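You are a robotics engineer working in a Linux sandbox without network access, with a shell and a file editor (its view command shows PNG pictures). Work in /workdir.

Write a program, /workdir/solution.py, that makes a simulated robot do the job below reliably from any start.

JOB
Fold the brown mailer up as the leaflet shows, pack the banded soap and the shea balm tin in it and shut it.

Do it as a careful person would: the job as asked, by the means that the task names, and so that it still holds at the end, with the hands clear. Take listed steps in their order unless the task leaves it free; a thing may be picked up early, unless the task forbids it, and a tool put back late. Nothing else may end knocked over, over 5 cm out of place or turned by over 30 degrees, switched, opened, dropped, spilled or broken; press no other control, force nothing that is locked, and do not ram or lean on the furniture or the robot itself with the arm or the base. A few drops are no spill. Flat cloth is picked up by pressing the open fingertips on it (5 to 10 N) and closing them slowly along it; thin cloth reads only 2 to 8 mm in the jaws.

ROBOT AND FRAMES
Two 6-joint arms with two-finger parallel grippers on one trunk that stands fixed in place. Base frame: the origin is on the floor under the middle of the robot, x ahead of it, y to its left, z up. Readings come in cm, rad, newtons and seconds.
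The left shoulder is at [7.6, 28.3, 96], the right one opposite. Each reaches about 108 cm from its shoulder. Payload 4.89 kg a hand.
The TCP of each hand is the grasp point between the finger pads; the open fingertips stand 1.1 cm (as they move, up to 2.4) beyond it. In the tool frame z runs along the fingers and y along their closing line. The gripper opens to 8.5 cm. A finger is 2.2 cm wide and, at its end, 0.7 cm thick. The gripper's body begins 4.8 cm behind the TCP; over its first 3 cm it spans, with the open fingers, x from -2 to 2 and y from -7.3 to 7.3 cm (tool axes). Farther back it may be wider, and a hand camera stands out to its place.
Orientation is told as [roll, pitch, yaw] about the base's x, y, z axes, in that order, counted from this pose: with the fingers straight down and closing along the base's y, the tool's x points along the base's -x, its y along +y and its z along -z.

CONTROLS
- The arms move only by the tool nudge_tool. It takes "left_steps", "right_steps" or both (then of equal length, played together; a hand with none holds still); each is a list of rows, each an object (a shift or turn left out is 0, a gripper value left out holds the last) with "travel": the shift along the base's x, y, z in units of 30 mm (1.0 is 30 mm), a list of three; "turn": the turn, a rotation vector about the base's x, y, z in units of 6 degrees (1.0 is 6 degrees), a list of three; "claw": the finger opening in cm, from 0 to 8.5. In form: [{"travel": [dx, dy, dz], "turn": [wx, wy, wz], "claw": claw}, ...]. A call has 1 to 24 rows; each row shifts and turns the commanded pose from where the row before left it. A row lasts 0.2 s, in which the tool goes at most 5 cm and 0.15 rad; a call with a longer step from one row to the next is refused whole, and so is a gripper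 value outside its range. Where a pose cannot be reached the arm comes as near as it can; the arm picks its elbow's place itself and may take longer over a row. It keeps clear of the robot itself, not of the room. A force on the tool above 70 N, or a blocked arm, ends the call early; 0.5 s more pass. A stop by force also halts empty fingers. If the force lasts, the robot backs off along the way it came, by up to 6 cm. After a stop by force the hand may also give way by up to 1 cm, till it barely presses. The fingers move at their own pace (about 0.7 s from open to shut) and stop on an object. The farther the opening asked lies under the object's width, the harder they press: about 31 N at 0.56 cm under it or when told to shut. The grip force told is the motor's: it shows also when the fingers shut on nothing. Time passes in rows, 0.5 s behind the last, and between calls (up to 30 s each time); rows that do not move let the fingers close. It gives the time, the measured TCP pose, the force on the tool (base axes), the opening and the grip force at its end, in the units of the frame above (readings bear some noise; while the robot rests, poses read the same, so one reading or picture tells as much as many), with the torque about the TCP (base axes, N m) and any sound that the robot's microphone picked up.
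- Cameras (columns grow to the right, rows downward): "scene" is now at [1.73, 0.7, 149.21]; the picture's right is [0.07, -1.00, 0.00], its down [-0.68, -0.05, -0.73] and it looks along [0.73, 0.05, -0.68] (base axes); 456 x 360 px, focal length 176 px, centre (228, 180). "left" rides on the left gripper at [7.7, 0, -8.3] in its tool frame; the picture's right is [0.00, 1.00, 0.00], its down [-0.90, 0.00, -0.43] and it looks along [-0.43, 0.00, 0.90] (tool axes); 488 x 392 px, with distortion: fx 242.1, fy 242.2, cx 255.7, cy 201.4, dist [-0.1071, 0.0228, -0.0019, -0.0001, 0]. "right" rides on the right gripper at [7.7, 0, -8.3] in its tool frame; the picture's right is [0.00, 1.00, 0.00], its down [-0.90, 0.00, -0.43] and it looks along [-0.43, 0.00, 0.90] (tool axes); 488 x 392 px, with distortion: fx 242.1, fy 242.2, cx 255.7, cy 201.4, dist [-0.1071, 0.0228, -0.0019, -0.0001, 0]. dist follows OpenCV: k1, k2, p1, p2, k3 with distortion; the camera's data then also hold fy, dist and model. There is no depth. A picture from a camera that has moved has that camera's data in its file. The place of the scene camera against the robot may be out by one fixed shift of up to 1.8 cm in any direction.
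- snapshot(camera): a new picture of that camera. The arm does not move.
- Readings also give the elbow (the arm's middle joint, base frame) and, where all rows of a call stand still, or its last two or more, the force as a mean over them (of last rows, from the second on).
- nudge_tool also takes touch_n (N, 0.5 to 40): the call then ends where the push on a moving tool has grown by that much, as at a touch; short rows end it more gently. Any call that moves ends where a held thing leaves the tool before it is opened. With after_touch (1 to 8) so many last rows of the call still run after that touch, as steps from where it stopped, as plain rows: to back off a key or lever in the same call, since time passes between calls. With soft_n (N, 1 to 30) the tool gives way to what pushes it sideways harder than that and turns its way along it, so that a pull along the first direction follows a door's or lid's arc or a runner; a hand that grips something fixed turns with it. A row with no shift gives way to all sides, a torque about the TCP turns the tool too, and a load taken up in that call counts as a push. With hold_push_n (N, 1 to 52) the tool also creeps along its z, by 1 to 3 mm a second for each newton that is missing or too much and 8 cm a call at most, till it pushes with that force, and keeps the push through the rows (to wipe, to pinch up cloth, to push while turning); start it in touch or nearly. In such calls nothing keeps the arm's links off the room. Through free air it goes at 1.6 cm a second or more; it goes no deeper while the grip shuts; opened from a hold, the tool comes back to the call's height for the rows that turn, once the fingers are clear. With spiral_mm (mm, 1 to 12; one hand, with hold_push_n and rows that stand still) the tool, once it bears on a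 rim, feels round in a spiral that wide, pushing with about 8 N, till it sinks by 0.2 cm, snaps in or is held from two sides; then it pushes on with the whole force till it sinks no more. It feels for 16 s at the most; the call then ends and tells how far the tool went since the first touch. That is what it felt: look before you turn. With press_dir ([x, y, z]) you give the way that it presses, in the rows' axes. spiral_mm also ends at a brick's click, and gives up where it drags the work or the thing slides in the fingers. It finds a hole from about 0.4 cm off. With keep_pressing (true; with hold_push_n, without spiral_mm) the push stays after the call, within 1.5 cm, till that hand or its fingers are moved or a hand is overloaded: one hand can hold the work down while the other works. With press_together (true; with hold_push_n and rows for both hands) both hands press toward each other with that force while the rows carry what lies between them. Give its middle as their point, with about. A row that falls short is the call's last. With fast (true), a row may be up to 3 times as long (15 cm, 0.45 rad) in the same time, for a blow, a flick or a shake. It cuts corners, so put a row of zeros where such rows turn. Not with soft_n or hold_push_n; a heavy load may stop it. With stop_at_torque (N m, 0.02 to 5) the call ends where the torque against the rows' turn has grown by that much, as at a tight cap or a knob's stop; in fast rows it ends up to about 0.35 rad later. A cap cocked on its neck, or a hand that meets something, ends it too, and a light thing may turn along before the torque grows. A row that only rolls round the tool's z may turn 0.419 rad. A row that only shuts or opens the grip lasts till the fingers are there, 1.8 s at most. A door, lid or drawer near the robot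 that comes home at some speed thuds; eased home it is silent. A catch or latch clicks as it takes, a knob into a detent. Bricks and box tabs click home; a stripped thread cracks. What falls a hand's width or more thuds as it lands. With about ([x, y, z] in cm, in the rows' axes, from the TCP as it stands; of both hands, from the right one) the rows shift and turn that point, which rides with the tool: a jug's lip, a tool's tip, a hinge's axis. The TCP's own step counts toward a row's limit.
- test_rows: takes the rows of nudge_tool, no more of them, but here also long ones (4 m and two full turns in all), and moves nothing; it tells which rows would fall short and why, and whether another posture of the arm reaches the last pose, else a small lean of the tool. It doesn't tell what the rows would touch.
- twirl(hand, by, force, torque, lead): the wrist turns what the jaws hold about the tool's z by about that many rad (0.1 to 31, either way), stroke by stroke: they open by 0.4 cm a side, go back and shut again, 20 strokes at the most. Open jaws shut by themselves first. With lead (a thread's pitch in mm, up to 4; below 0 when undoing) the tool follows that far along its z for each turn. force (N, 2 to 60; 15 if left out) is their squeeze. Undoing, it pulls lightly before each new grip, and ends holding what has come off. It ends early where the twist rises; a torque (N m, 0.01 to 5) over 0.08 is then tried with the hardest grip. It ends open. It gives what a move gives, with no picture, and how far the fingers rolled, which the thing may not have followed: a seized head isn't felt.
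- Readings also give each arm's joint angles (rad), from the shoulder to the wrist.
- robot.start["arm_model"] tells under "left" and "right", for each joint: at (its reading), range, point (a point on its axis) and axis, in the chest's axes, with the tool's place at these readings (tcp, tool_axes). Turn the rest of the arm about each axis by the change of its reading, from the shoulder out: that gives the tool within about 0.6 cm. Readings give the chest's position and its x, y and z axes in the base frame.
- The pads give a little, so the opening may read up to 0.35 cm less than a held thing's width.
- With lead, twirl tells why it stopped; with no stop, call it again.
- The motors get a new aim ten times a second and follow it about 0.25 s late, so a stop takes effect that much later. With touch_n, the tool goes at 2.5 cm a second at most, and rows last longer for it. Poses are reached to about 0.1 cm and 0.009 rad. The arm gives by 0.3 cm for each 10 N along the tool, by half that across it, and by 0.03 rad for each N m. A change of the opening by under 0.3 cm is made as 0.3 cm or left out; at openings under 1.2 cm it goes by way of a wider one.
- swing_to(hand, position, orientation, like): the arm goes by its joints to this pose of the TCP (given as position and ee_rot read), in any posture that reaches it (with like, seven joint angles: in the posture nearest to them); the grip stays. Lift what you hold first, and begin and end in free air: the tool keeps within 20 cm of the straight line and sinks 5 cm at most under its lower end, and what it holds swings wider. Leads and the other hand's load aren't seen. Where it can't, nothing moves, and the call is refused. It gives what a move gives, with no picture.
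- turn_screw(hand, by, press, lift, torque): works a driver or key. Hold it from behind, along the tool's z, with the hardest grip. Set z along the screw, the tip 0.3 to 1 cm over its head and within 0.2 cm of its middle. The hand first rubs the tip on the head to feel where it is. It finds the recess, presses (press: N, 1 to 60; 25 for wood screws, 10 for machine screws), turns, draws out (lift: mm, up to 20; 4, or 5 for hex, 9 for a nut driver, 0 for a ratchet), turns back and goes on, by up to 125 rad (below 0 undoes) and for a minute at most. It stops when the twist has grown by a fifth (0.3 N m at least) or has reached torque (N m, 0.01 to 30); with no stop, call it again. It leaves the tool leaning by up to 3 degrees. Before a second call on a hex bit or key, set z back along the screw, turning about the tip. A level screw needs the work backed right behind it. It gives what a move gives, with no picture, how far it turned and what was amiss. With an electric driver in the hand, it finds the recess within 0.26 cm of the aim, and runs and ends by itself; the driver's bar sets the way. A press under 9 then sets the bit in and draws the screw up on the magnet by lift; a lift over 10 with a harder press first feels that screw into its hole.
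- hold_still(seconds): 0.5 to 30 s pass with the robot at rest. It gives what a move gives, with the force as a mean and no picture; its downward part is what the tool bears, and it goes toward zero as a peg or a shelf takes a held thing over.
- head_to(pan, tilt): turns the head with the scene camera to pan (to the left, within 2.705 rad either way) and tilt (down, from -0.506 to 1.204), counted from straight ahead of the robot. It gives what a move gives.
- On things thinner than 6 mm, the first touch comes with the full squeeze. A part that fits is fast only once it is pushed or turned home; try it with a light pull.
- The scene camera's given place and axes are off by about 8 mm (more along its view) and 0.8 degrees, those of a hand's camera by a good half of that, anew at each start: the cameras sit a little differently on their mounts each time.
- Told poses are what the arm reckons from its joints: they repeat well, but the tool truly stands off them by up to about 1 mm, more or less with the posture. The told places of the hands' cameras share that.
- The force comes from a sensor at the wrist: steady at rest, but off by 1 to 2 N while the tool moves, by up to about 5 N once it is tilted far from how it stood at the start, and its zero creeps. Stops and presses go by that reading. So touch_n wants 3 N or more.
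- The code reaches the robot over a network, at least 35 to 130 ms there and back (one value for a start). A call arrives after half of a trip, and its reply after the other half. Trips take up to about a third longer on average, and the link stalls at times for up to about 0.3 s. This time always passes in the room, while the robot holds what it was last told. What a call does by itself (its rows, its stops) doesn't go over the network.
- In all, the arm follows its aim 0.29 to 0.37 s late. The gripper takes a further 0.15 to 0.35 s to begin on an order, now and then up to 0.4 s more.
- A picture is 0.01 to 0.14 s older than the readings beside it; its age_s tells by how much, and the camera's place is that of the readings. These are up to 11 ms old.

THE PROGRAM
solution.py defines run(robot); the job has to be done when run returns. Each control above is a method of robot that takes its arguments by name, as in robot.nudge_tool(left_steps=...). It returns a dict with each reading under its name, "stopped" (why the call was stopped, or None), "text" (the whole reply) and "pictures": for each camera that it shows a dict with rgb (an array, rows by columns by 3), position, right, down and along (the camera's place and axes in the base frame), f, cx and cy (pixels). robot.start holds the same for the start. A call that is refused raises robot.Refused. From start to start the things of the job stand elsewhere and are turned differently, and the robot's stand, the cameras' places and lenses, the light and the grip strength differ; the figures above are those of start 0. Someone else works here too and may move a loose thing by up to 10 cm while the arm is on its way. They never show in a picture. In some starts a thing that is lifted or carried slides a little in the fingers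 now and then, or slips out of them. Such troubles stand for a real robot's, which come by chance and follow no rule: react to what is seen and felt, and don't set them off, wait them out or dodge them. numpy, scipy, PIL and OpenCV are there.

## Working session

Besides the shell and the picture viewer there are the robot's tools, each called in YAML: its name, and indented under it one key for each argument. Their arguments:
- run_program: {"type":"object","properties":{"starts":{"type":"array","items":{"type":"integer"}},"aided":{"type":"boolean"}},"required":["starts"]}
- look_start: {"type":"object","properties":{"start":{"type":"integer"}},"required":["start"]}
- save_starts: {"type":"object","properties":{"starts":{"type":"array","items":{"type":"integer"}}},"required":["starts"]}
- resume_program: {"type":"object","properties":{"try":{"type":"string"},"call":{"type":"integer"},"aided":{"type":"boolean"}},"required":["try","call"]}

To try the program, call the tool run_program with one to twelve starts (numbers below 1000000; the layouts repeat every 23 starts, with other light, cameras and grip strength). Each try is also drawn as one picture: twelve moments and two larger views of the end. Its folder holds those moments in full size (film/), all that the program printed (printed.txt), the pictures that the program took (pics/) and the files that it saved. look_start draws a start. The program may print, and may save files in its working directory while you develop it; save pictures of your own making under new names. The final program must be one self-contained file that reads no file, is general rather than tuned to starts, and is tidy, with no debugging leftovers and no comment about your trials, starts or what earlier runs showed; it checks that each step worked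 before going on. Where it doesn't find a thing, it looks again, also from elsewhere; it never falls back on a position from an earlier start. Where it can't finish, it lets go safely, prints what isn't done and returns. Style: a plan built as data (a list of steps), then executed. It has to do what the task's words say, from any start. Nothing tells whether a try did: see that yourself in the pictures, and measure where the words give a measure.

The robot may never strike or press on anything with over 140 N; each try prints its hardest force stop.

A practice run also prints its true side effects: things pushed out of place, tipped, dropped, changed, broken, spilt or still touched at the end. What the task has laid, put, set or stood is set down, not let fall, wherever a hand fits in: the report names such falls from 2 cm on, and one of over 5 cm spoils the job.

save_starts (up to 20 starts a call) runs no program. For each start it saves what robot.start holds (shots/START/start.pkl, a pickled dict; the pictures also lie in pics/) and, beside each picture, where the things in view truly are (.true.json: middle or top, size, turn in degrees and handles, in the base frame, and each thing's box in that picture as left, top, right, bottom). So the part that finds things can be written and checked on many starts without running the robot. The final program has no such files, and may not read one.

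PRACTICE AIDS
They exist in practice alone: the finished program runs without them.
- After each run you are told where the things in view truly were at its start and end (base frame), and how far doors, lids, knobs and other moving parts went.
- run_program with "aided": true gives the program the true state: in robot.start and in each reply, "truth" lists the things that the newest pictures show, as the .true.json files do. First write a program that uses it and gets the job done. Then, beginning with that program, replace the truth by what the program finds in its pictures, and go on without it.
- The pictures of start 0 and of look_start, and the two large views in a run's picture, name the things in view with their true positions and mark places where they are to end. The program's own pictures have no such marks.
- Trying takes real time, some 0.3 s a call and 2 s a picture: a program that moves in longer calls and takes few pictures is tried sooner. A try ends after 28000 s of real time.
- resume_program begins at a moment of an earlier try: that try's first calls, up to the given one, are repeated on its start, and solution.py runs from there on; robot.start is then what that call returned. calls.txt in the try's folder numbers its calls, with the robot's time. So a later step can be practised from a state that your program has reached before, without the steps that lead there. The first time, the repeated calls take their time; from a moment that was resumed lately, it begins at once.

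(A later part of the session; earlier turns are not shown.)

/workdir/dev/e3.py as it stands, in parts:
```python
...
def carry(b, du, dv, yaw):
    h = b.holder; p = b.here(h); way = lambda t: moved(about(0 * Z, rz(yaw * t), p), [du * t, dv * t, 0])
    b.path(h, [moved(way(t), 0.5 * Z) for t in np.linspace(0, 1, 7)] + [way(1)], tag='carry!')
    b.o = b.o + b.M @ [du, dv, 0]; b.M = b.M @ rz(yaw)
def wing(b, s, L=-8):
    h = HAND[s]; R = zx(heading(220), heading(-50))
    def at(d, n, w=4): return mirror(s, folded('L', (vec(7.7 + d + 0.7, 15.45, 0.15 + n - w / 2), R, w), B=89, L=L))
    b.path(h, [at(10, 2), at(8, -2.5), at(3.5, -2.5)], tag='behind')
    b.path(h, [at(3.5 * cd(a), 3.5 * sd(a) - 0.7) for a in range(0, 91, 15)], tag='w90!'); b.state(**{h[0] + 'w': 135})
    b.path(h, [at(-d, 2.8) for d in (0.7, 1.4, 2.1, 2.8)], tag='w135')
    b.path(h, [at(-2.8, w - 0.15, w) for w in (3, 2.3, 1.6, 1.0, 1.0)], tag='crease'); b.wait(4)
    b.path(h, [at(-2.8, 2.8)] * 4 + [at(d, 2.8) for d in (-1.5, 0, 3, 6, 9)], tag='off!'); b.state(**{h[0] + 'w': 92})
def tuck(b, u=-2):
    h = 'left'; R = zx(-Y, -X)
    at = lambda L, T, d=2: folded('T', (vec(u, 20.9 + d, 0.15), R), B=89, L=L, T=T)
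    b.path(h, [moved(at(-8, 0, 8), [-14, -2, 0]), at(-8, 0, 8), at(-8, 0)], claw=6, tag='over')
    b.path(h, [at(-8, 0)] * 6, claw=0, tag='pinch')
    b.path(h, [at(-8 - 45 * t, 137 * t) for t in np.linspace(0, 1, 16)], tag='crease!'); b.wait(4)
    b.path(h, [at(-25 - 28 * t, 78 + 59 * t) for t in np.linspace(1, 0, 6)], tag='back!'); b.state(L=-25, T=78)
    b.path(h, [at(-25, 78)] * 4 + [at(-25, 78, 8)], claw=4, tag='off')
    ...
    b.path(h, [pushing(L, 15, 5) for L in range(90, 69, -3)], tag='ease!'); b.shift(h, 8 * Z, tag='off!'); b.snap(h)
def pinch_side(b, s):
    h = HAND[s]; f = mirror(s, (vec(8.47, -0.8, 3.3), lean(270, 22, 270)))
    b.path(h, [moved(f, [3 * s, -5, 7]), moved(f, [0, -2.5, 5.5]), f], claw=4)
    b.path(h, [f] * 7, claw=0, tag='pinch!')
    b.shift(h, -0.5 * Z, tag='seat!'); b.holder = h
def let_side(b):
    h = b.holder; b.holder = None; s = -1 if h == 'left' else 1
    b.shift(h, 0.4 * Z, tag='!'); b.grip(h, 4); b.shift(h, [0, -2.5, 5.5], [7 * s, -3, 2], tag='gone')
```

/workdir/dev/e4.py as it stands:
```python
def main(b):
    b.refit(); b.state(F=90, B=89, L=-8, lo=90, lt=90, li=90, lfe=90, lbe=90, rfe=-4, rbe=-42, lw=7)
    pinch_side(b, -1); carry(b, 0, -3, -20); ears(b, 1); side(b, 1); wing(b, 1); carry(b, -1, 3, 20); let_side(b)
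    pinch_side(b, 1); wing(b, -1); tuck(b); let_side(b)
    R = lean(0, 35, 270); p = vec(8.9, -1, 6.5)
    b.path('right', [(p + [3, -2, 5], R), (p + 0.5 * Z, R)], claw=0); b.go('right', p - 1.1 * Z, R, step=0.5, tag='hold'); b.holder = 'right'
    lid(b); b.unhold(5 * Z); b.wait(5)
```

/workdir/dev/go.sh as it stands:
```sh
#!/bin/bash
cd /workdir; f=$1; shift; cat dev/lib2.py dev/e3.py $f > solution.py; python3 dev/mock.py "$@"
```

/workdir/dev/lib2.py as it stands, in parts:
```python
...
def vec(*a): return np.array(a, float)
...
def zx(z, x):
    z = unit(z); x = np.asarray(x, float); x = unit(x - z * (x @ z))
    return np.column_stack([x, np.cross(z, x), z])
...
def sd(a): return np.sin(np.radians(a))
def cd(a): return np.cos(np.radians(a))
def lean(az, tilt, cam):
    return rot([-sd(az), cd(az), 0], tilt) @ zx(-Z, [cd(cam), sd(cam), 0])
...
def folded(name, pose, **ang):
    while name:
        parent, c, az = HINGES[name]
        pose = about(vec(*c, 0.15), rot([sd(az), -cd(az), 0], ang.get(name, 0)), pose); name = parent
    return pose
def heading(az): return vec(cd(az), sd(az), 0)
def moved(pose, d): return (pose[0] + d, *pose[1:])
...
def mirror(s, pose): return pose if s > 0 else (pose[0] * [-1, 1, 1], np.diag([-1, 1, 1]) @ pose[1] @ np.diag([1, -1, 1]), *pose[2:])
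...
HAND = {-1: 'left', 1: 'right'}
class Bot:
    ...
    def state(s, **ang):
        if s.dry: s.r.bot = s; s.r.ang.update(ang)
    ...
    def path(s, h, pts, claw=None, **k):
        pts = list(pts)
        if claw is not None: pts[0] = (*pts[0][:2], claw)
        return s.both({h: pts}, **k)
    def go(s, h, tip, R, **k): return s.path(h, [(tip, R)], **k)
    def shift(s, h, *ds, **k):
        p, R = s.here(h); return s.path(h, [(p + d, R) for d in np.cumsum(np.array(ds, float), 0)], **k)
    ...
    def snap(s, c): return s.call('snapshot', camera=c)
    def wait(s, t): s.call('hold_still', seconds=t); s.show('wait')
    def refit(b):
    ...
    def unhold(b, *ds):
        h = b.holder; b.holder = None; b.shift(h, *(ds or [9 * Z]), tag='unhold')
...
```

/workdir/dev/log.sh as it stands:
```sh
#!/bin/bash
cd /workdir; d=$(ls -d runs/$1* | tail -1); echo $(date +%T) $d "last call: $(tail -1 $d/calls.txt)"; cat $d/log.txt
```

```bash
cd /workdir && cat dev/mock.py dev/geo.py dev/kin.py dev/pics.py dev/rect.py
```

```text
import sys, os, json, pickle, importlib.util
import numpy as np
sys.path.insert(0, '/workdir/dev')
import kin, geo
from scipy.spatial.transform import Rotation as Rot
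DOWN = np.diag([-1.0, 1, -1])
def tip_length(w): return np.sqrt(5.7 ** 2 - (w / 2 - 0.6) ** 2) - 3.28
def hand_points(w):
    t = tip_length(w); P = []
    for sx in (-1, 1):
        for sy in (-1, 1):
            P += [(sx * 1.1, sy * (w / 2 + 0.7), t), (sx * 0.8, sy * (w / 2 + 1.3), t - 0.6), (sx * 1.35, sy * (w / 2 + 3.1), t - 5.0), (sx * 1.35, sy * 6.3, -7.5),
                  (7.7 + 1.5, sy * 2.2, -8.3 + sx * 1.3 - 1)]
    return np.array(P)
class Refused(Exception): pass
class Mock:
    dry = True; Refused = Refused
    def __init__(s, i):
        s.start = pickle.load(open(f'/workdir/shots/{i}/start.pkl', 'rb')); T = {}
        for c in ('scene', 'left', 'right'):
            for t in json.load(open(f'/workdir/shots/{i}/pics/000_{c}.true.json'))['things']: T[t['name']] = t
        if os.environ.get('CANON', '1') == '1':
            g = T.setdefault('gift tray', dict(name='gift tray', centre=[53, 56.6, 75.4], yaw=-45)); e = np.exp(1j * np.radians(g['yaw'])); c = complex(*g['centre'][:2]) + (38.5 - 9j) * e
            T = {k: v for k, v in T.items() if not k.startswith('brown mailer ')}
            T['brown mailer'].update(centre=[c.real, c.imag, 74.1], yaw=g['yaw'] - 30)
        g = T.get('gift tray', dict(centre=[53, 56.6, 75.4], yaw=-45)); a = np.radians(g['yaw']); s.tn = np.array([-np.sin(a), np.cos(a), 0]); s.tc = s.tn @ g['centre'] - 18
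        s.start['truth'] = list(T.values()); s.o = dict(s.start); s.tag = ''; s.n = 0; s.i = i; s.trace = []; s.ang = {}; s.bot = None
        s.p = {h: np.array(s.o[h + '_position']) for h in ('left', 'right')}; s.R = {h: Rot.from_euler('xyz', s.o[h + '_ee_rot']).as_matrix() @ DOWN for h in s.p}; s.w = {h: 8.5 for h in s.p}
    def above(s, P):
        d = np.c_[P[:, 2] - 74, s.tc - P @ s.tn]; return np.linalg.norm(np.maximum(d, 0), axis=1) + np.minimum(d.max(1), 0)
    def reply(s):
        for h in s.p:
            s.o[h + '_position'] = list(s.p[h]); s.o[h + '_ee_rot'] = list(Rot.from_matrix(s.R[h] @ DOWN).as_euler('xyz')); s.o[h + '_gripper_width'] = s.w[h]
        s.o['text'] = ''; s.n += 1; return dict(s.o)
    def nudge_tool(s, left_steps=None, right_steps=None, **k):
        rows = dict(left=left_steps, right=right_steps); bad = {}; hit = {}
        def note(key, v, lim, extra=''):
            if v < lim and (key not in bad or v < bad[key][0]): bad[key] = (v, extra)
        n = len(left_steps or right_steps); assert n <= 24
        for i in range(n):
            C = {}
            for h in s.p:
                if rows[h]:
                    r = rows[h][i]; d = np.array(r.get('travel', [0, 0, 0])) * 3; w = np.radians(np.array(r.get('turn', [0, 0, 0])) * 6.)
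                    assert np.linalg.norm(d) <= 5 and np.linalg.norm(w) <= 0.15, (d, w)
                    s.p[h] = s.p[h] + d; s.R[h] = Rot.from_rotvec(w).as_matrix() @ s.R[h]; s.w[h] = r.get('claw', s.w[h])
                c = C[h] = kin.chain(h, s.p[h], s.R[h])
                if rows[h] and any(np.abs(r.get('travel', [0])).max() + np.abs(r.get('turn', [0])).max() > 1e-6 or 'claw' in r for r in rows[h]):
                    note(h + ' slack', c['slack'], 0.4); note(h + ' q6', 3.05 - abs(c['q6']), 0.06); note(h + ' sing', c['sing'], 18)
                    if s.bot and s.bot.holder != h:
                        M = s.bot.M
                        for key, v in geo.touches(M.T @ (s.p[h] - s.bot.o), M.T @ s.R[h], s.w[h], s.ang).items():
                            if key[0] != 'pad' or not s.tag: hit.setdefault((h[0], *key), i)
                    z = s.above(s.p[h] + hand_points(s.w[h]) @ s.R[h].T)
                    z = z.reshape(4, 5).min(0); note(h + ' low', min(z[2:]) - min(z[0], 0), 0.6, int(np.argmin(z[2:])))
                    for nm in ('w1', 'w2', 'w3', 'body'):
                        a, b, r = c['caps'][nm]; note(h + ' wrist low', s.above(np.linspace(a, b, 5)).min() - r, 3.5 if nm != 'body' else 0.3, nm)
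            g = kin.gap(C['left'], C['right']); note('gap', g[0], 2.2, g[1:])
        s.trace.append((s.tag, {h: (s.p[h].copy(), s.R[h].copy(), s.w[h]) for h in s.p}))
        if bad: print(f'start {s.i} #{s.n + 1} {s.tag}:', '; '.join(f'{k} {v[0]:.1f} {v[1]}' for k, v in bad.items()))
        if hit and not s.tag.endswith('!'): print(f'   #{s.n + 1} {s.tag} ({n} rows) touches:', ' '.join(f'{k[0]}.{k[1]}/{k[2]}@{v}' for k, v in hit.items()))
        s.o['clock'] += 0.2 * n + 0.7
        return s.reply()
    def snapshot(s, camera): return s.reply()
    def hold_still(s, seconds): return s.reply()
    def head_to(s, pan, tilt): return s.reply()
if __name__ == '__main__':
    os.chdir('/tmp')
    for i in sys.argv[1:]:
        spec = importlib.util.spec_from_file_location('sol', '/workdir/solution.py'); m = importlib.util.module_from_spec(spec); spec.loader.exec_module(m)
        r = Mock(int(i)); m.run(r); print('dry', i, 'done', r.n, 'calls %.0f s' % r.o['clock'])
import numpy as np, cv2
from scipy.spatial.transform import Rotation as Rot
def tip_length(w): return np.sqrt(5.7 ** 2 - (w / 2 - 0.6) ** 2) - 3.28
def box(u0, u1, v0, v1): return [(u0, v0), (u1, v0), (u1, v1), (u0, v1)]
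POLY = dict(base=box(-8.8, 8.8, -5.15, 5.15), F=box(-8.5, 8.5, -10.9, -5.15), B=box(-8.5, 8.5, 5.15, 10.95), L=box(-7.7, 7.7, 10.95, 20.9), T=box(-7.15, 7.15, 20.9, 25.9))
H = dict(base=(None, (0, 0), 0), F=(None, (0, -5.15), 270), B=(None, (0, 5.15), 90), L=('B', (0, 10.95), 90), T=('L', (0, 20.9), 90))
for c, s, a in (('l', -1, 180), ('r', 1, 0)):
    ear = [(8.5, 5.45), (13.1, 5.45), (13.1, 9.15), (10.6, 10.6), (8.5, 10.6)]
    for k, P in dict(o=box(8.8, 14.6, -4.75, 4.75), t=box(14.6, 15.25, -4.75, 4.75), i=box(15.25, 20.75, -4.7, 4.7), be=ear, fe=[(u, -v) for u, v in ear], w=[(7.7, 11.1), (12.45, 15.4), (12.45, 18.4), (7.7, 20.1)]).items():
        POLY[c + k] = [(u * s, v) for u, v in P]
    H.update({c + 'o': (None, (8.8 * s, 0), a), c + 't': (c + 'o', (14.6 * s, 0), a), c + 'i': (c + 't', (15.25 * s, 0), a), c + 'fe': ('F', (8.5 * s, 0), a), c + 'be': ('B', (8.5 * s, 0), a), c + 'w': ('L', (7.7 * s, 0), a)})
def cloud(P):
    P = np.array(P, np.float32); pts = [a + t * (b - a) for a, b in zip(P, np.roll(P, 1, 0)) for t in np.linspace(0, 1, int(np.linalg.norm(b - a) / 0.4) + 2)]
    pts += [(u, v) for u in np.arange(P[:, 0].min(), P[:, 0].max(), 0.6) for v in np.arange(P[:, 1].min(), P[:, 1].max(), 0.6) if cv2.pointPolygonTest(P, (float(u), float(v)), False) > 0]
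    return np.c_[np.array(pts), np.full(len(pts), 0.15)]
CLOUD = {k: cloud(P) for k, P in POLY.items()}
def fold(name, P, ang):
    while name:
        parent, c, az = H[name]; c = np.array([*c, 0.15]); a = np.radians(az)
        P = c + Rot.from_rotvec(np.radians(ang.get(name, 0)) * np.array([np.sin(a), -np.cos(a), 0])).apply(P - c); name = parent
    return P
def seg2(p, a, b):
    a = np.array(a); d = np.array(b) - a; t = np.clip((p - a) @ d / (d @ d), 0, 1)
    return np.linalg.norm(p - a - t[:, None] * d, axis=1)
def parts(P, w):
    """distances of tool-frame points (origin TCP) to the parts of the hand"""
    t = tip_length(w); x = abs(P[:, 0]); q = np.c_[abs(P[:, 1]), P[:, 2]]; h = w / 2
    slab = lambda d, hx: np.where((d > 0) & (x > hx), np.hypot(d, x - hx), np.maximum(d, x - hx))
    k = np.interp(w, [0, 8.5], [5.7, 6.7]), np.interp(w, [0, 8.5], [-7.0, -8.5])
    out = dict(pad=slab(np.minimum(seg2(q, (h + .35, t - .3), (h + .35, t - 3.5)) - .35, seg2(q, (h + .8, t - .9), (h + .8, t - 4.6)) - .5), 1.1),
               link=slab(np.minimum(seg2(q, (h + .9, t - 4.4), (h + 2.5, t - 5)), seg2(q, (h + 2.5, t - 5), k)) - .6, 1.35),
               knuckle=slab(seg2(q, (h + .9, t - 4.6), (1.3, -8)) - .6, 1.95), palm=slab(seg2(q, (0, -6.3), (2.3, -6.3)) - 1.5, 2))
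    out['body'] = seg2(np.c_[np.hypot(P[:, 0], P[:, 1]), P[:, 2]], (0, -11), (0, -28)) - 4.0
    c = abs((P - [7.7 + .5, 0, -9.3]) @ np.array([[.9, 0, .43], [0, 1, 0], [-.43, 0, .9]]).T) - [2.1, 2.1, 1.2]
    out['cam'] = np.minimum(np.linalg.norm(np.maximum(c, 0), axis=1) + np.minimum(c.max(1), 0), seg2(P, (7, 0, -11), (3, 0, -13)) - 1)
    return out
def touches(tcp, R, w, ang, lim=0.3):
    out = {}
    for n, P in CLOUD.items():
        for k, d in parts((fold(n, P, ang) - tcp) @ R, w).items():
            if d.min() < lim: out[k, n] = d.min()
    return out
import numpy as np
from scipy.spatial.transform import Rotation as Rot
def unit(v):
    v = np.asarray(v, float); return v / np.linalg.norm(v)
def zx(z, x):
    z = unit(z); x = np.asarray(x, float); x = unit(x - z * (x @ z))
    return np.column_stack([x, np.cross(z, x), z])
def rz(d): return Rot.from_euler('z', d, degrees=True).as_matrix()
def sd(a): return np.sin(np.radians(a))
def cd(a): return np.cos(np.radians(a))
UP = np.array([0, 0, 1.0])
def chain(h, tcp, R):
    s = 1 if h == 'left' else -1
    B = np.array([6.0, 42.0 * s, 96.0]); z = R[:, 2]
    W = tcp - 24.2 * z; d = (W - B)[:2]; r = np.linalg.norm(d)
    phi = np.arctan2(d[1], d[0]) + s * np.arcsin(min(1, 13.4 / r))
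    e = np.array([np.cos(phi), np.sin(phi), 0]); n = np.array([-e[1], e[0], 0]); m = -s * n
    a5 = unit(np.cross(z, n)); P4 = W - 10 * a5
    x, y = (P4 - B) @ e, P4[2] - 96; D = np.hypot(x, y)
    a = np.arctan2(y, x) + np.arccos(np.clip((42.5**2 + D * D - 39.2**2) / (2 * 42.5 * D), -1, 1))
    E = B + 42.5 * (np.cos(a) * e + np.sin(a) * UP); F = P4 - 12.7 * m
    q6 = s * np.arctan2(np.cross(a5, -R[:, 0]) @ -z, a5 @ -R[:, 0])
    fa = np.arctan2(F[2] - E[2], (F - E) @ e)
    q4 = np.pi / 2 + np.arctan2(a5[2], a5 @ e) - fa
    caps = dict(upper=(B + 13.8 * m, E + 13.8 * m, 5), elbow=(E + 2.7 * m, E + 14.7 * m, 5.5), fore=(E + 0.7 * m, F, 3.8), w1=(F - 2 * m, F + 12 * m, 4),
                w2=(P4 - a5, W + a5, 4), w3=(W - 2 * z, W + 8 * z, 4), body=(W + 10 * z, W + 15 * z, 4.2),
                link=(tcp - 7 * z - 5.3 * R[:, 1], tcp - 7 * z + 5.3 * R[:, 1], 2), fing=(tcp - 5 * z, tcp + 1 * z, 1.5), cam=(tcp - 10 * z + 7.7 * R[:, 0], tcp - 10 * z + 4 * R[:, 0], 2.5))
    return dict(slack=81.7 - D, q6=q6, q4=q4, sing=np.degrees(np.arcsin(np.linalg.norm(np.cross(z, n)).clip(0, 1))), caps=caps, phi=phi)
def segd(a, b, c, d):
    u, v, w = b - a, d - c, a - c
    A, Bq, C, D, E = u @ u, u @ v, v @ v, u @ w, v @ w
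    den = A * C - Bq * Bq
    s = np.clip((Bq * E - C * D) / den, 0, 1) if den > 1e-9 else 0
    t = np.clip((Bq * s + E) / C, 0, 1); s = np.clip((Bq * t - D) / A, 0, 1)
    return np.linalg.norm(w + s * u - t * v)
def gap(cl, cr):
    return min((segd(a[0], a[1], b[0], b[1]) - a[2] - b[2], i, j) for i, a in cl['caps'].items() for j, b in cr['caps'].items())
def lean(az, tilt, cam):
    """wrist leans towards azimuth az by tilt; camera side towards azimuth cam"""
    return Rot.from_rotvec(np.radians(tilt) * np.array([-sd(az), cd(az), 0])).as_matrix() @ zx([0, 0, -1], [cd(cam), sd(cam), 0])
if __name__ == '__main__':
    R0 = np.diag([-1., 1, -1])
    for h, p in (('left', [52.31, 33.86, 100.01]), ('right', [53.25, -17.46, 105.06])):
        c = chain(h, np.array(p), R0); print(c['q6'], c['q4'], c['slack'], c['caps']['fore'])
import sys, glob
from PIL import Image, ImageDraw
# usage: pics.py [run prefix] [slice] [cols] [scale]
a=sys.argv[1:]+[None]*4
d=sorted(glob.glob('runs/'+(a[0] if a[0] and a[0]!='-' else '')+'*'))[-1]
fs=[f for f in sorted(glob.glob(d+'/pics/*.png')) if '/000_' not in f]
if a[1] and a[1]!='-':
    fs=eval('fs['+a[1]+']') if ':' in a[1] else [fs[int(i)] for i in a[1].split(',')]
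cols=min(int(a[2] or 4),len(fs)); s=float(a[3] or 1)
w,h=int(488*s),int(392*s)
W=Image.new('RGB',(w*cols,h*((len(fs)+cols-1)//cols)))
for j,f in enumerate(fs):
    im=Image.open(f).convert('RGB')
    if 'scene' not in f: im=im.rotate(180)
    im=im.resize((w,h),Image.LANCZOS); ImageDraw.Draw(im).text((4,h-14),f.split('/')[-1],fill=(255,255,0))
    W.paste(im,(w*(j%cols),h*(j//cols)))
W.save('v/a.png'); print(d,len(fs))
import numpy as np, cv2, json
from PIL import Image
def load(f):
    c=json.load(open(f.replace('.png','.json'))); c['rgb']=np.array(Image.open(f).convert('RGB')); return c
def project(c,P):
    d=np.asarray(P,float)-np.array(c['position'])
    z=d@np.array(c['along']); x=d@np.array(c['right'])/z; y=d@np.array(c['down'])/z
    if 'dist' in c:
        k1,k2,p1,p2,k3=c['dist']; r2=x*x+y*y; s=1+k1*r2+k2*r2**2+k3*r2**3
        x,y=x*s+2*p1*x*y+p2*(r2+2*x*x), y*s+p1*(r2+2*y*y)+2*p2*x*y
    return np.stack([c['f']*x+c['cx'],c.get('fy',c['f'])*y+c['cy']],-1), z
def rect(c,o,yaw,ur,vr,s,z=74.2,grid=5):
    u,v=np.meshgrid(np.arange(ur[0],ur[1],1/s),np.arange(vr[1],vr[0],-1/s))
    a=np.radians(yaw)
    P=np.stack([o[0]+u*np.cos(a)-v*np.sin(a),o[1]+u*np.sin(a)+v*np.cos(a),0*u+z],-1)
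    q,_=project(c,P); q=q.astype(np.float32)
    im=cv2.remap(c['rgb'],q[...,0],q[...,1],cv2.INTER_CUBIC)
    if grid:
      for g in range(-200,200,grid):
        for h in range(-200,200,grid):
            cv2.drawMarker(im,(int((g-ur[0])*s),int((vr[1]-h)*s)),(0,0,255),cv2.MARKER_CROSS,9 if g or h else 25)
    return im
```

```bash
cd /workdir && ls runs | tail -8 && ls runs/037_start8 runs/037_start8/film v && dev/go.sh dev/e4.py 8
```

```text
030_start8
031_start8
032_start8
033_start8
034_start8
035_start8
036_start8
037_start8
runs/037_start8:
calls.txt
film
film.png
log.txt
pics
printed.txt
solution.py

runs/037_start8/film:
00_90s.png
01_97s.png
02_104s.png
03_114s.png
04_120s.png
05_127s.png
06_134s.png
07_142s.png
08_151s.png
09_159s.png
10_169s.png
11_172s.png

v:
a.png
b.png
scenes0.png
scenes1.png
   #10 ear (22 rows) touches: r.knuckle/rbe@7 r.link/rfe@19 r.knuckle/rfe@19
   #12 off (6 rows) touches: r.link/rfe@0 r.knuckle/rfe@0
   #15  (5 rows) touches: r.pad/ri@3
start 8 #53 crease!: gap -0.5 ('body', 'link'); left wrist low 1.4 w1
start 8 #55 back!: left wrist low 1.4 w1; gap -0.5 ('body', 'link')
start 8 #56 off: gap 2.1 ('body', 'w2')
start 8 #57 !: gap 2.1 ('body', 'w2')
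start 8 #58 grip: gap 2.1 ('body', 'w2')
start 8 #59 gone: gap 2.1 ('body', 'w2')
dry 8 done 75 calls 130 s
```

View /workdir/start0/pics/000_scene.png

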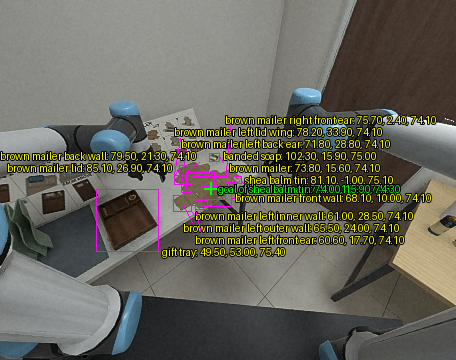

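View /workdir/runs/037_start8/film.png

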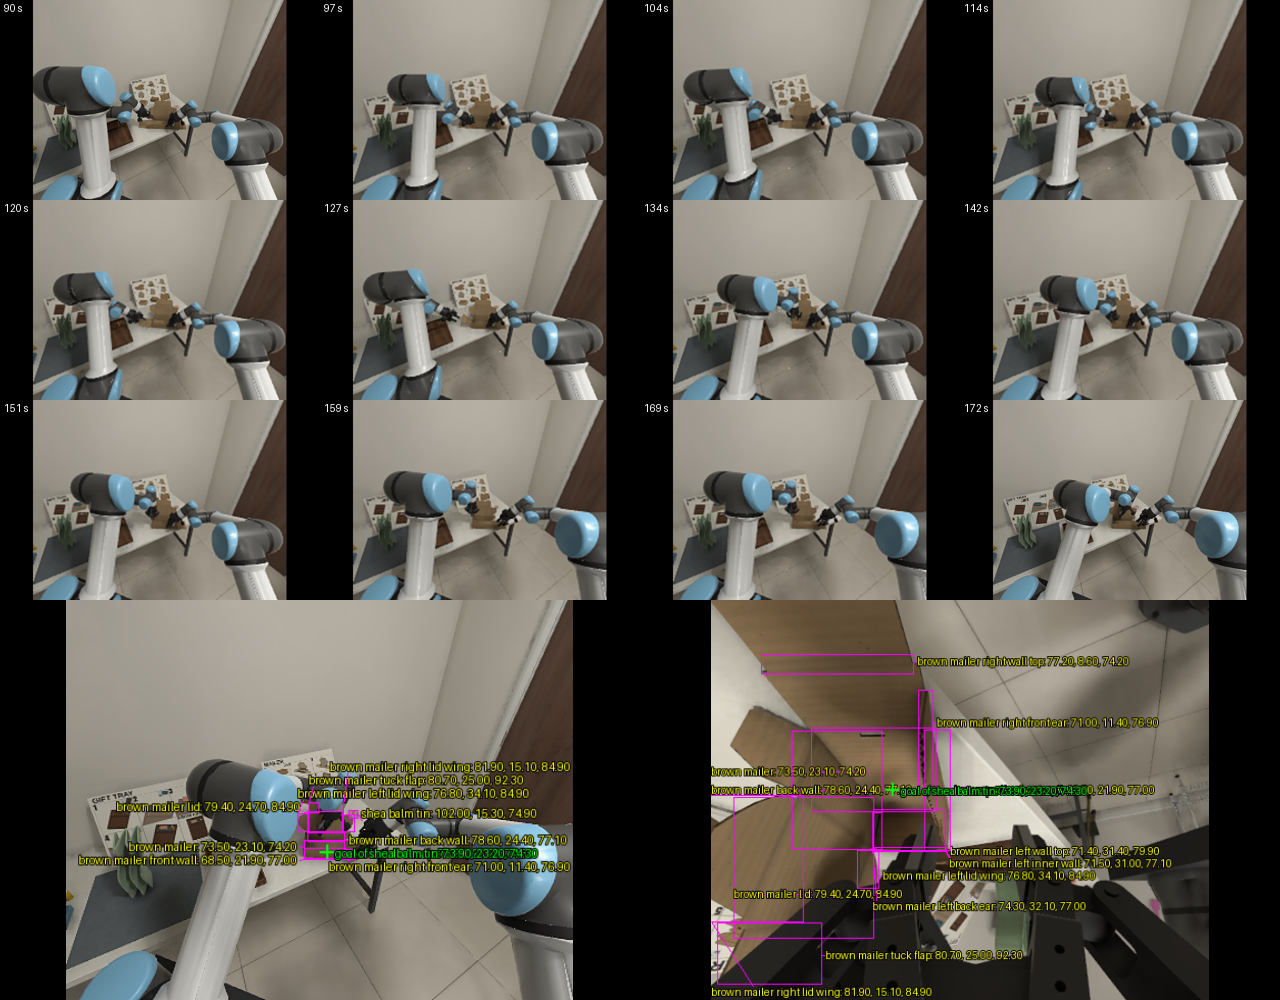

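```bash
cd /workdir && python3 - <<'E'
s=open('dev/e3.py').read()
s=s.replace("def tuck(b, u=-2):","def tuck(b, u=-4.5):").replace("at(-8 - 45 * t, 137 * t)","at(-8 - 55 * t, 137 * t)").replace("at(-25 - 28 * t, 78 + 59 * t)","at(-25 - 38 * t, 78 + 59 * t)")
open('dev/e3.py','w').write(s)
E
dev/go.sh dev/e4.py 8
```

```text
   #10 ear (22 rows) touches: r.knuckle/rbe@7 r.link/rfe@19 r.knuckle/rfe@19
   #12 off (6 rows) touches: r.link/rfe@0 r.knuckle/rfe@0
   #15  (5 rows) touches: r.pad/ri@3
dry 8 done 75 calls 130 s
```

resume_program:
  try: "037_start8"
  call: 77
  aided: true

```text
start 8: the program ran to its end; ended at 345 s after 77 calls; force stops 0; side effects: none; picture: runs/038_start8/film.png
truly, at the start (base frame, cm): brown mailer middle [74.2, 25.9, 74.1], turned -27.0 degrees; banded soap middle [93.9, -1.0, 75.0], turned -136.0 degrees; brown mailer inside top [74.4, 26.2, 74.3], turned -27.0 degrees; shea balm tin middle [102.0, 15.3, 74.9], turned -10.0 degrees; brown mailer left back ear middle [68.2, 37.8, 74.1], turned to 0.0 degrees (shut 90.0, open 0.0); brown mailer left inner wall middle [58.0, 34.0, 74.1], turned to -0.0 degrees (shut 90.0, open 0.0); gift tray middle [53.0, 56.6, 75.4], turned -45.0 degrees; brown mailer left lid wing middle [72.6, 44.6, 74.1], turned to 0.0 degrees (shut 90.0, open 0.0); brown mailer left wall top middle [60.8, 32.6, 74.1], turned to -0.0 degrees (shut 90.0, open 0.0); brown mailer left outer wall middle [63.7, 31.2, 74.1], turned to -0.0 degrees (shut 90.0, open 0.0); brown mailer back wall middle [77.8, 33.1, 74.1], turned to -0.0 degrees (shut 90.0, open 0.0); brown mailer left front ear middle [61.1, 23.6, 74.1], turned to -0.0 degrees (shut 90.0, open 0.0); brown mailer lid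 middle [81.4, 40.1, 74.1], turned to -0.0 degrees (shut 90.0, open 0.0); brown mailer tuck flap middle [84.8, 46.8, 74.1], turned to -0.0 degrees (shut 90.0, open 0.0); brown mailer front wall middle [70.6, 18.7, 74.1], turned to 0.0 degrees (shut 90.0, open 0.0); brown mailer right lid wing middle [90.2, 35.7, 74.1], turned to 0.0 degrees (shut 90.0, open 0.0)
truly, at the end (base frame, cm): brown mailer middle [74.7, 23.4, 74.1], turned -77.0 degrees; banded soap middle [93.9, -1.0, 75.0], turned -136.0 degrees; brown mailer inside top [75.1, 23.5, 74.3], turned -77.0 degrees; shea balm tin middle [102.0, 15.3, 74.9], turned -10.0 degrees; brown mailer tuck flap middle [69.8, 22.3, 87.2], turned to -2.0 degrees (shut 90.0, open 0.0); brown mailer right lid wing middle [76.2, 16.1, 81.1], turned to 96.5 degrees (shut 90.0, open 0.0); brown mailer right wall top middle [76.6, 15.1, 80.0], turned to 88.6 degrees (shut 90.0, open 0.0); brown mailer right outer wall middle [76.7, 14.8, 77.1], turned to 89.5 degrees (shut 90.0, open 0.0); brown mailer lid middle [75.7, 23.6, 82.8], turned to 54.8 degrees (shut 90.0, open 0.0); brown mailer front wall middle [69.7, 22.2, 77.0], turned to 89.8 degrees (shut 90.0, open 0.0); brown mailer left lid wing middle [72.9, 30.6, 81.1], turned to 98.3 degrees (shut 90.0, open 0.0); brown mailer back wall middle [79.7, 24.5, 77.1], turned to 90.3 degrees (shut 90.0, open 0.0); brown mailer left wall top middle [72.8, 31.7, 79.9], turned to 92.2 degrees (shut 90.0, open 0.0); brown mailer left inner wall middle [72.9, 31.3, 77.1], turned to 87.1 degrees (shut 90.0, open 0.0); brown mailer left outer wall middle [72.7, 32.0, 77.1], turned to 89.5 degrees (shut 90.0, open 0.0); gift tray middle [53.0, 56.6, 75.4], turned -45.0 degrees
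truly, parts that move: brown mailer left back ear turns from 90 (shut) to 0 (open) degrees: 0 at the start, 0 to 89.9 on the way, 89.4 at the end; brown mailer left inner wall turns from 90 (shut) to 0 (open) degrees: -0 at the start, -0 to 104.5 on the way, 87.1 at the end; brown mailer left lid wing turns from 90 (shut) to 0 (open) degrees: 0 at the start, 0 to 168.9 on the way, 98.3 at the end; brown mailer left wall top turns from 90 (shut) to 0 (open) degrees: -0 at the start, -0 to 94.9 on the way, 92.2 at the end; brown mailer left outer wall turns from 90 (shut) to 0 (open) degrees: -0 at the start, -0 to 90.4 on the way, 89.5 at the end; brown mailer back wall turns from 90 (shut) to 0 (open) degrees: -0 at the start, -0 to 91.3 on the way, 90.3 at the end; brown mailer left front ear turns from 90 (shut) to 0 (open) degrees: -0 at the start, -0 to 89.9 on the way, 89.4 at the end; brown mailer lid turns from 90 (shut) to 0 (open) degrees: -0 at the start, -62.4 to 91 on the way, 54.8 at the end
```

```bash
cd /workdir && dev/log.sh
```

```text
10:38:10 runs/038_start8 last call: 154 344.9 s hold_still
#2 177s pinch!: l(-8.53 -0.70 3.24) F(-0.6 0.9 0.0) w0.97 F=90 B=89 L=-8 lo=90 lt=94 li=86 lfe=90 rfe=-4 lbe=90 lw=7 
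#3 178s seat!: l(-8.54 -0.70 3.23) F(-0.8 -0.3 8.5) w0.97 
#4 180s carry!: l(-8.31 -0.74 3.25) F(-0.0 2.3 9.2) w0.97 MOVED(-0.1 -3.0 0.1 y-20 t0) 
#6 188s ear: r(5.53 -2.70 1.65) F(-1.0 -0.3 -0.1) H9 rfe=160 rbe=-42 
#7 192s wait: l(-8.57 -0.74 3.25) F(-0.8 1.3 9.1) w0.97 r(5.54 -2.68 1.65) F(-1.4 -0.0 -0.2) 
#8 194s off: r(16.22 -2.65 4.57) F(-2.0 -0.7 0.0) H9 rfe=92 
#10 199s ear: r(5.47 2.72 1.64) F(-1.0 -1.4 0.0) H9 rbe=157 
#11 204s wait: l(-8.57 -0.75 3.24) F(-1.2 0.5 8.8) w0.97 r(5.48 2.71 1.65) F(-1.9 -1.1 0.0) 
#12 206s off: r(16.36 2.61 4.64) F(-2.8 -0.4 -0.3) H8 rbe=90 
#14 208s tilt: r(22.50 -0.06 2.61) F(-1.5 -0.5 0.1) w4.6 l(-8.91 -0.81 3.37) F(-0.8 0.3 0.5) w0.97 MOVED(-0.1 -0.1 1.3 y-0 t7) 
#16 211s seat: l(-8.59 -0.72 3.22) F(-2.4 -0.6 9.0) w0.97 MOVED(-0.1 -0.0 0.2 y-0 t1) ro=10 rt=5 ri=4 
#17 214s up: r(6.16 0.03 10.78) F(1.3 -0.8 1.0) w4.65 H9 ro=90 rt=12 ri=9 
#18 216s off: r(21.53 0.07 4.86) F(-1.8 -0.7 0.1) w4.6 H10 ro=43 rt=1 ri=1 
#19 219s plough: r(10.53 0.02 6.57) F(-0.9 -1.2 -1.0) w4.6 H9 ro=90 
#20 221s over: r(7.50 0.09 6.63) F(1.1 -0.2 1.0) w4.71 H9 rt=35 ri=11 
#21 222s t22: r(6.83 0.06 5.79) F(0.9 0.5 1.6) w4.71 H9 rt=70 ri=10 
#22 224s t0: r(6.65 0.03 4.88) F(0.3 -0.2 1.8) w4.6 H10 rt=97 ri=8 
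#23 226s down: r(7.39 0.08 1.15) F(0.1 -0.5 2.3) w2.99 H9 rt=99 ri=56 
  (left the tool)
#25 230s 2.4: r(7.80 -0.06 1.17) F(-0.2 -0.1 1.3) w2.39 H9 ro=89 rt=86 ri=78 rfe=89 rbe=89 
#26 232s 1.7: r(8.13 -0.00 1.30) F(-0.3 -0.6 0.1) w1.63 H9 rt=75 ri=97 
#27 234s shut!: r(8.46 -0.01 1.25) F(-0.3 -0.6 0.3) w0.92 H9 ro=90 rt=70 ri=110 
#28 235s open!: r(8.48 -0.03 1.43) F(0.2 -0.7 0.2) w3.04 H8 rt=77 ri=102 
#30 239s press: r(8.10 -0.03 6.04) F(-0.4 -2.6 10.9) H9 rt=90 ri=90  heard: click
#31 240s off: r(17.16 -2.03 10.48) F(-0.2 -0.1 -0.9) H8 
#33 244s behind: r(11.97 10.31 9.70) F(-1.4 -0.2 -0.4) w4.0 H9 
#34 246s w90!: r(8.55 5.12 10.57) F(1.2 0.3 0.0) w4.0 H8 MOVED(-0.0 0.0 0.3 y-0 t1) rw=84 
#35 248s w135: r(5.67 5.06 10.62) F(0.7 -1.0 0.5) w4.0 H8 MOVED(-0.0 0.0 0.3 y-0 t1) T=-1 rw=136 
#36 249s crease: r(5.64 5.49 10.52) F(-0.2 -1.3 0.4) w0.97 H9 L=-9 rw=166 
#37 254s wait: l(-8.48 -0.75 3.22) F(-1.4 -0.1 8.9) w0.97 r(5.64 5.52 10.52) F(-0.7 -0.8 0.1) w0.97 
#38 256s off!: r(17.49 5.06 10.62) F(-1.4 -0.6 0.2) w4.05 H9 B=90 rw=97 
#39 259s carry!: l(-8.66 -0.60 3.23) F(0.3 -1.0 9.7) w0.97 MOVED(-0.9 3.0 0.1 y20 t0) 
#40 260s !: l(-8.43 -0.76 3.25) F(-0.5 0.5 2.9) w0.97 
#41 261s grip: l(-8.43 -0.86 3.34) F(-0.1 0.8 0.1) w4.05 lt=93 
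#42 263s gone: l(-15.48 -6.36 10.78) F(0.3 0.8 0.5) w4.05 
#44 268s pinch!: r(8.44 -0.79 3.35) F(-1.7 0.7 0.3) w0.97 ri=91 
#45 269s seat!: r(8.43 -0.79 3.35) F(-1.1 -1.0 8.6) w0.97 
#46 273s behind: l(-11.85 10.46 9.75) F(-1.4 1.0 1.6) w4.05 H8 
#47 275s w90!: l(-8.41 5.24 10.61) F(-3.8 1.2 1.8) w4.05 H8 MOVED(-0.1 0.0 0.4 y-0 t2) lw=87 
#48 277s w135: l(-5.57 5.16 10.51) F(-3.1 0.9 1.2) w4.05 H9 MOVED(-0.1 0.0 0.3 y-0 t1) L=-8 lw=138 
#49 278s crease: l(-5.54 5.61 10.45) F(-1.3 0.7 1.6) w0.85 H8 L=-10 lw=169 
#50 283s wait: l(-5.54 5.62 10.46) F(-0.9 0.6 1.6) w0.85 r(8.46 -0.78 3.35) F(-1.2 0.9 8.4) w0.97 
#51 285s off!: l(-17.35 5.18 10.57) F(-1.0 0.5 0.9) w4.0 H8 lw=98 
#52 289s over: l(-4.41 7.21 17.73) F(0.3 -0.3 -0.2) w6.0 H9 
#53 291s pinch: l(-4.43 7.17 17.77) F(-0.5 -0.9 -0.6) w0.28 H8 T=1 
#54 295s crease!: l(-4.42 12.41 12.42) F(-0.3 6.3 31.3) w1.08 H7 B=89 L=-59 T=117 
#55 299s wait: l(-4.45 12.44 12.23) F(0.4 7.6 28.1) w1.2 r(8.45 -0.77 3.35) F(-2.5 1.4 6.7) w0.97 B=91 L=-62 
#56 302s back!: l(-4.40 8.15 16.14) F(-1.6 0.8 -0.3) w0.28 H7 L=-27 T=79 
#57 304s off: l(-4.35 3.45 19.83) F(-0.5 1.4 -0.2) w4.0 H7 T=68 
#58 304s !: r(8.46 -0.76 3.35) F(-1.6 -0.6 2.7) w0.97 
#59 306s grip: r(8.45 -0.86 3.40) F(-1.0 0.2 0.3) w4.05 
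#60 308s gone: r(15.50 -6.41 10.97) F(-1.7 0.9 0.4) w4.05 
#62 311s hold: r(8.89 -0.97 5.93) F(-0.1 -2.3 7.9) 
#63 315s over: l(0.04 7.11 13.06) F(-0.2 -0.3 0.3) w8.51 H7 
#64 318s L35!: l(-0.08 -1.10 12.97) F(-1.5 6.8 4.1) w5.91 H7 MOVED(-0.2 -0.8 0.1 y4 t0) L=17 T=65 
#65 321s corner!: l(0.00 -1.98 10.68) F(-0.2 3.0 6.3) w5.31 H7 MOVED(-0.2 -0.8 0.1 y4 t0) L=33 T=85 
#66 323s enter!: l(0.04 -3.13 8.46) F(0.1 -0.2 10.5) w5.31 H6 MOVED(-0.3 -0.8 0.1 y3 t0) L=51 
#67 325s free!: l(0.02 -4.62 9.08) F(-2.8 -7.2 14.6) w6.51 H5 MOVED(-0.3 -0.6 0.2 y2 t0) L=59 T=38 
#68 327s L84!: l(0.00 -5.25 6.55) F(-1.4 -4.2 2.8) w5.08 H6 MOVED(-0.1 1.0 0.1 y-0 t0) L=84 T=-12 rt=89 
#69 328s L88!: l(0.01 -5.31 6.01) F(-1.3 -3.0 3.2) w5.08 H6 MOVED(-0.1 1.0 0.1 y-0 t0) L=87 T=-16 
#70 329s L92!: l(-0.03 -5.32 5.41) F(-0.6 -2.4 2.7) w5.04 H5 MOVED(-0.1 1.0 0.1 y-0 t0) L=91 T=-21 
#71 334s wait: l(-0.03 -5.32 5.41) F(-0.7 -2.6 2.7) w5.04 r(8.95 -0.83 5.84) F(-0.5 1.6 5.8) MOVED(-0.1 1.0 0.1 y-0 t0) 
  (left the tool)
#73 337s ease!: l(0.01 -4.70 8.06) F(0.7 -1.7 1.2) w5.04 H9 MOVED(-0.0 1.1 0.1 y-1 t0) L=73 T=-5 
#74 338s off!: l(0.01 -4.69 16.05) F(-0.2 -0.0 -0.5) w4.97 H8 MOVED(-0.0 1.1 0.1 y-1 t0) L=55 T=-2 
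#76 339s unhold: r(8.90 -0.96 10.35) F(-0.5 -0.4 -0.1) MOVED(-0.0 1.1 0.1 y-1 t0) li=87 
#77 345s wait: l(0.03 -4.67 16.04) F(-0.4 0.0 -0.3) w4.97 r(8.88 -0.97 10.37) F(-0.6 -0.3 -0.1) MOVED(-0.0 1.1 0.1 y-1 t0) 
end MOVED(-0.0 1.1 0.1 y-1 t0) F=90 B=90 L=55 T=-2 lt=92 li=87 ro=90 rt=89 ri=91 rfe=89 lw=98 rw=96  real 351 s
```

```bash
cd /workdir
python3 dev/pics.py - - 4 0.8; sed -n '125,135p' runs/038_start8/calls.txt
```

```text
runs/038_start8 5
125 276.6 s nudge_tool
126 278.2 s nudge_tool
127 282.8 s hold_still
128 285.4 s nudge_tool
129 288.9 s nudge_tool
130 290.7 s nudge_tool
131 294.6 s nudge_tool
132 299.1 s hold_still
133 301.8 s nudge_tool
134 303.7 s nudge_tool
135 304.5 s nudge_tool
```

View /workdir/runs/038_start8/film.png

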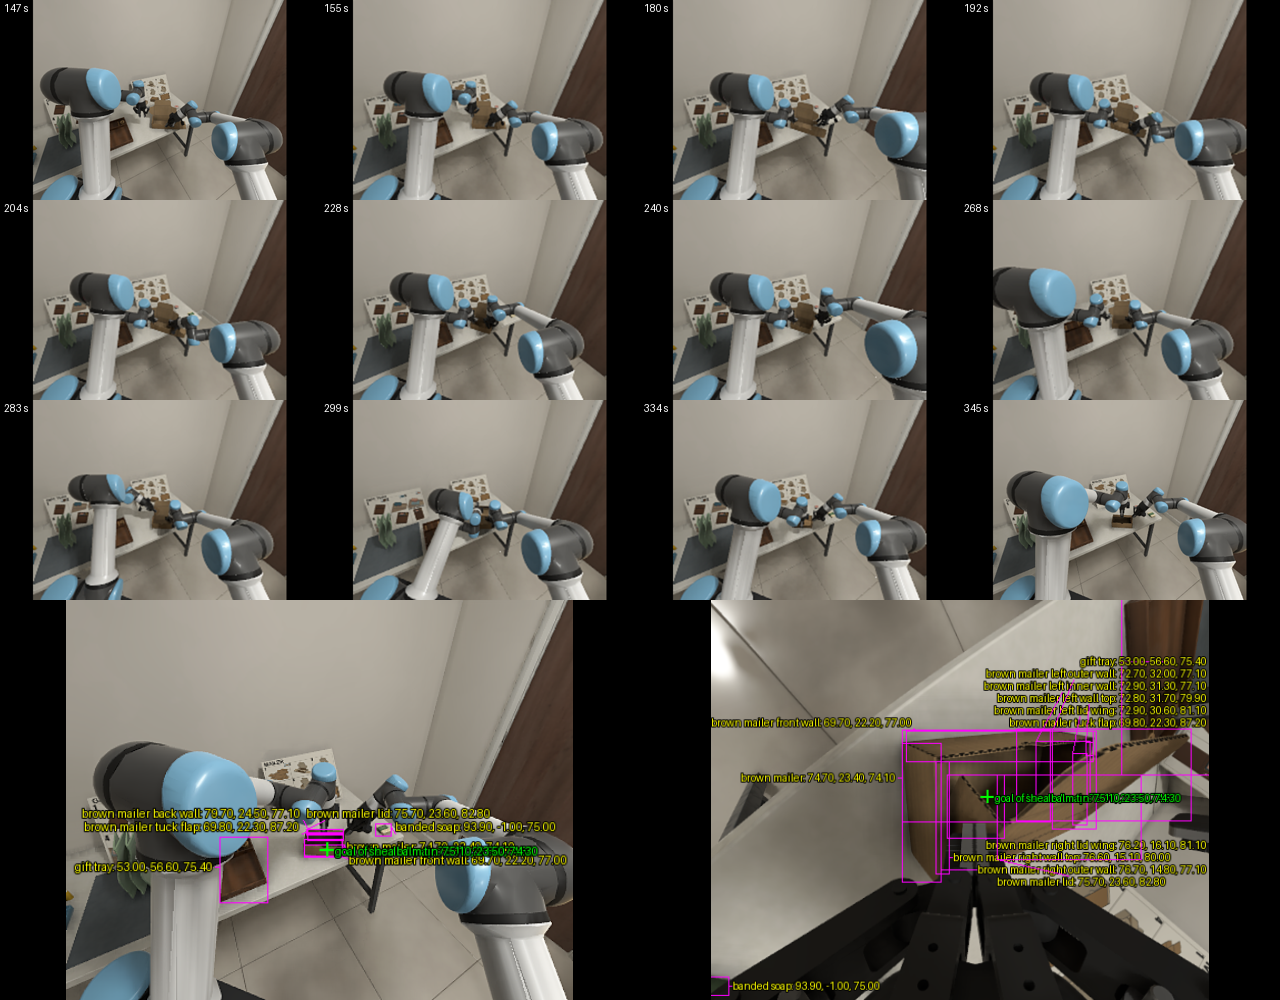

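```bash
cd /workdir && python3 - <<'E'
s=open('dev/e3.py').read()
a=s.index("def wing(b, s"); z=s.index("def pinch_side")
new='''def crease(b, s, name, root, out, R, L=-8, squeeze=1.0):
    h = HAND[s]; half = 1.1 * abs(R[:, 0] @ out)
    def at(d, n, w=4): return mirror(s, folded('L', (vec(*root, 0.15 + n - w / 2) + (d + half) * out, R, w), B=89, L=L))
    b.path(h, [at(10, 2), at(8, -2.5), at(3.5, -2.5)], tag='behind')
    b.path(h, [at(3.5 * cd(a), 3.5 * sd(a) - 0.7) for a in range(0, 91, 15)], tag='w90!'); b.state(**{name: 135})
    b.path(h, [at(-d, 2.8) for d in (0.7, 1.4, 2.1, 2.8)], tag='w135')
    b.path(h, [at(-2.8, max(w, 0.8) - 0.15, w) for w in (3, 2.3, 1.6, squeeze, squeeze)], tag='crease'); b.wait(4)
    b.path(h, [at(-2.8, 2.8)] * 4 + [at(d, 2.8) for d in (-1.5, 0, 3, 6, 9)], tag='off!'); b.state(**{name: 97})
def wing(b, s): crease(b, s, HAND[s][0] + 'w', (7.7, 15.45), X, zx(heading(220), heading(-50)), squeeze=1.3)
def tuck(b, s): crease(b, s, 'T', (3, 20.9), Y, zx(heading(235), heading(-35)), squeeze=0)
def lid(b, u=0):
    h = 'left'
    def astride(L, w, deep, tilt, back=0):
        R = lean(270, tilt, 180); c = folded('L', (vec(u, 20.9, 0.15), R), B=90, L=L)[0]
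        return c + deep * R[:, 2] + back * vec(0, cd(tilt), sd(tilt)), R, w
    def pushing(L, w, tilt, a=3):
        R = lean(270, tilt, 180); return folded('L', (vec(u, 20.9 - a, 0), R), B=90, L=L)[0] + w / 2 * vec(0, -cd(tilt), -sd(tilt)), R, w
    b.path(h, [moved(pushing(-8, 8.5, 0), [-8, 0, 9]), moved(pushing(-8, 8.5, 0), [0, 2, 7]), moved(pushing(-8, 8.5, 0), [0, 2, 0])], tag='over')
    b.path(h, [pushing(L, 8.5, max(0, L - 20) / 3) for L in range(-5, 51, 5)], tag='L50!')
    for w in (5.5, 4.6, 4.0, 3.5, 3.0): b.path(h, [pushing(50, w, 10 + 4 * max(0, 4.5 - w))] * 2, tag=f'w{w}!')
    b.snap(h)
    b.path(h, [pushing(L, 3.0, 16 + (L - 50) * 0.7) for L in range(53, 70, 4)], tag='enter!')
    b.path(h, [pushing(69, w, t) for t, w in ((29, 3.6), (24, 4.2), (19, 5), (15, 6), (15, 6))], tag='free!'); b.snap(h)
    for L0, L1 in ((70, 84), (84, 88), (88, 92)): b.path(h, [pushing(L, 6, 15) for L in range(L0 + 2, L1 + 1, 2)], tag=f'L{L1}!')
    b.wait(4)
    b.path(h, [pushing(L, 6, 15) for L in range(90, 69, -3)], tag='ease!'); b.shift(h, 8 * Z, tag='off!'); b.snap(h)
'''
open('dev/e3.py','w').write(s[:a]+new+s[z:])
E
cat > dev/e4.py <<'E'
def main(b):
    b.refit(); b.state(F=90, B=89, L=-8, lo=90, lt=90, li=90, lfe=90, lbe=90, rfe=90, rbe=90, lw=7, ro=90, rt=90, ri=90)
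    if b.dry: pinch_side(b, -1); carry(b, 0, -3, -20); b.go('right', vec(17, -2, 10.5), lean(0, 0, 270), claw=0)
    b.holder = 'left'; b.claw['left'] = 0
    b.go('right', vec(17, -2, 20), lean(0, 35, 0))
    tuck(b, 1); b.shift('right', [12, 0, 0]); wing(b, 1); carry(b, -1, 3, 20); let_side(b)
    pinch_side(b, 1); wing(b, -1); let_side(b)
    R = lean(0, 35, 270); p = vec(8.9, -1, 6.5)
    b.path('right', [(p + [3, -2, 5], R), (p + 0.5 * Z, R)], claw=0); b.go('right', p - 1.4 * Z, R, step=0.5, tag='hold'); b.holder = 'right'
    b.shift('left', 10 * Z)
    lid(b); b.unhold(5 * Z); b.wait(15)
E
dev/go.sh dev/e4.py 8
```

```text
start 8 #7 behind: right slack -1.3 
   #10 crease (5 rows) touches: r.link/L@3 r.knuckle/L@3 r.link/T@3 r.knuckle/T@3
dry 8 done 58 calls 93 s
```

```bash
cd /workdir && sed -i "s/crease(b, s, 'T', (3, 20.9), Y, zx(heading(235), heading(-35)), squeeze=0)/crease(b, s, 'T', (1, 20.9), Y, zx(heading(225), heading(-45)), squeeze=0)/; s/\[at(10, 2), at(8, -2.5), at(3.5, -2.5)\]/[at(8, 2), at(6.5, -2), at(3.5, -2)]/" dev/e3.py && dev/go.sh dev/e4.py 8
```

```text
   #10 crease (5 rows) touches: r.link/L@3 r.knuckle/L@3 r.link/T@3 r.knuckle/T@3
dry 8 done 58 calls 92 s
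```

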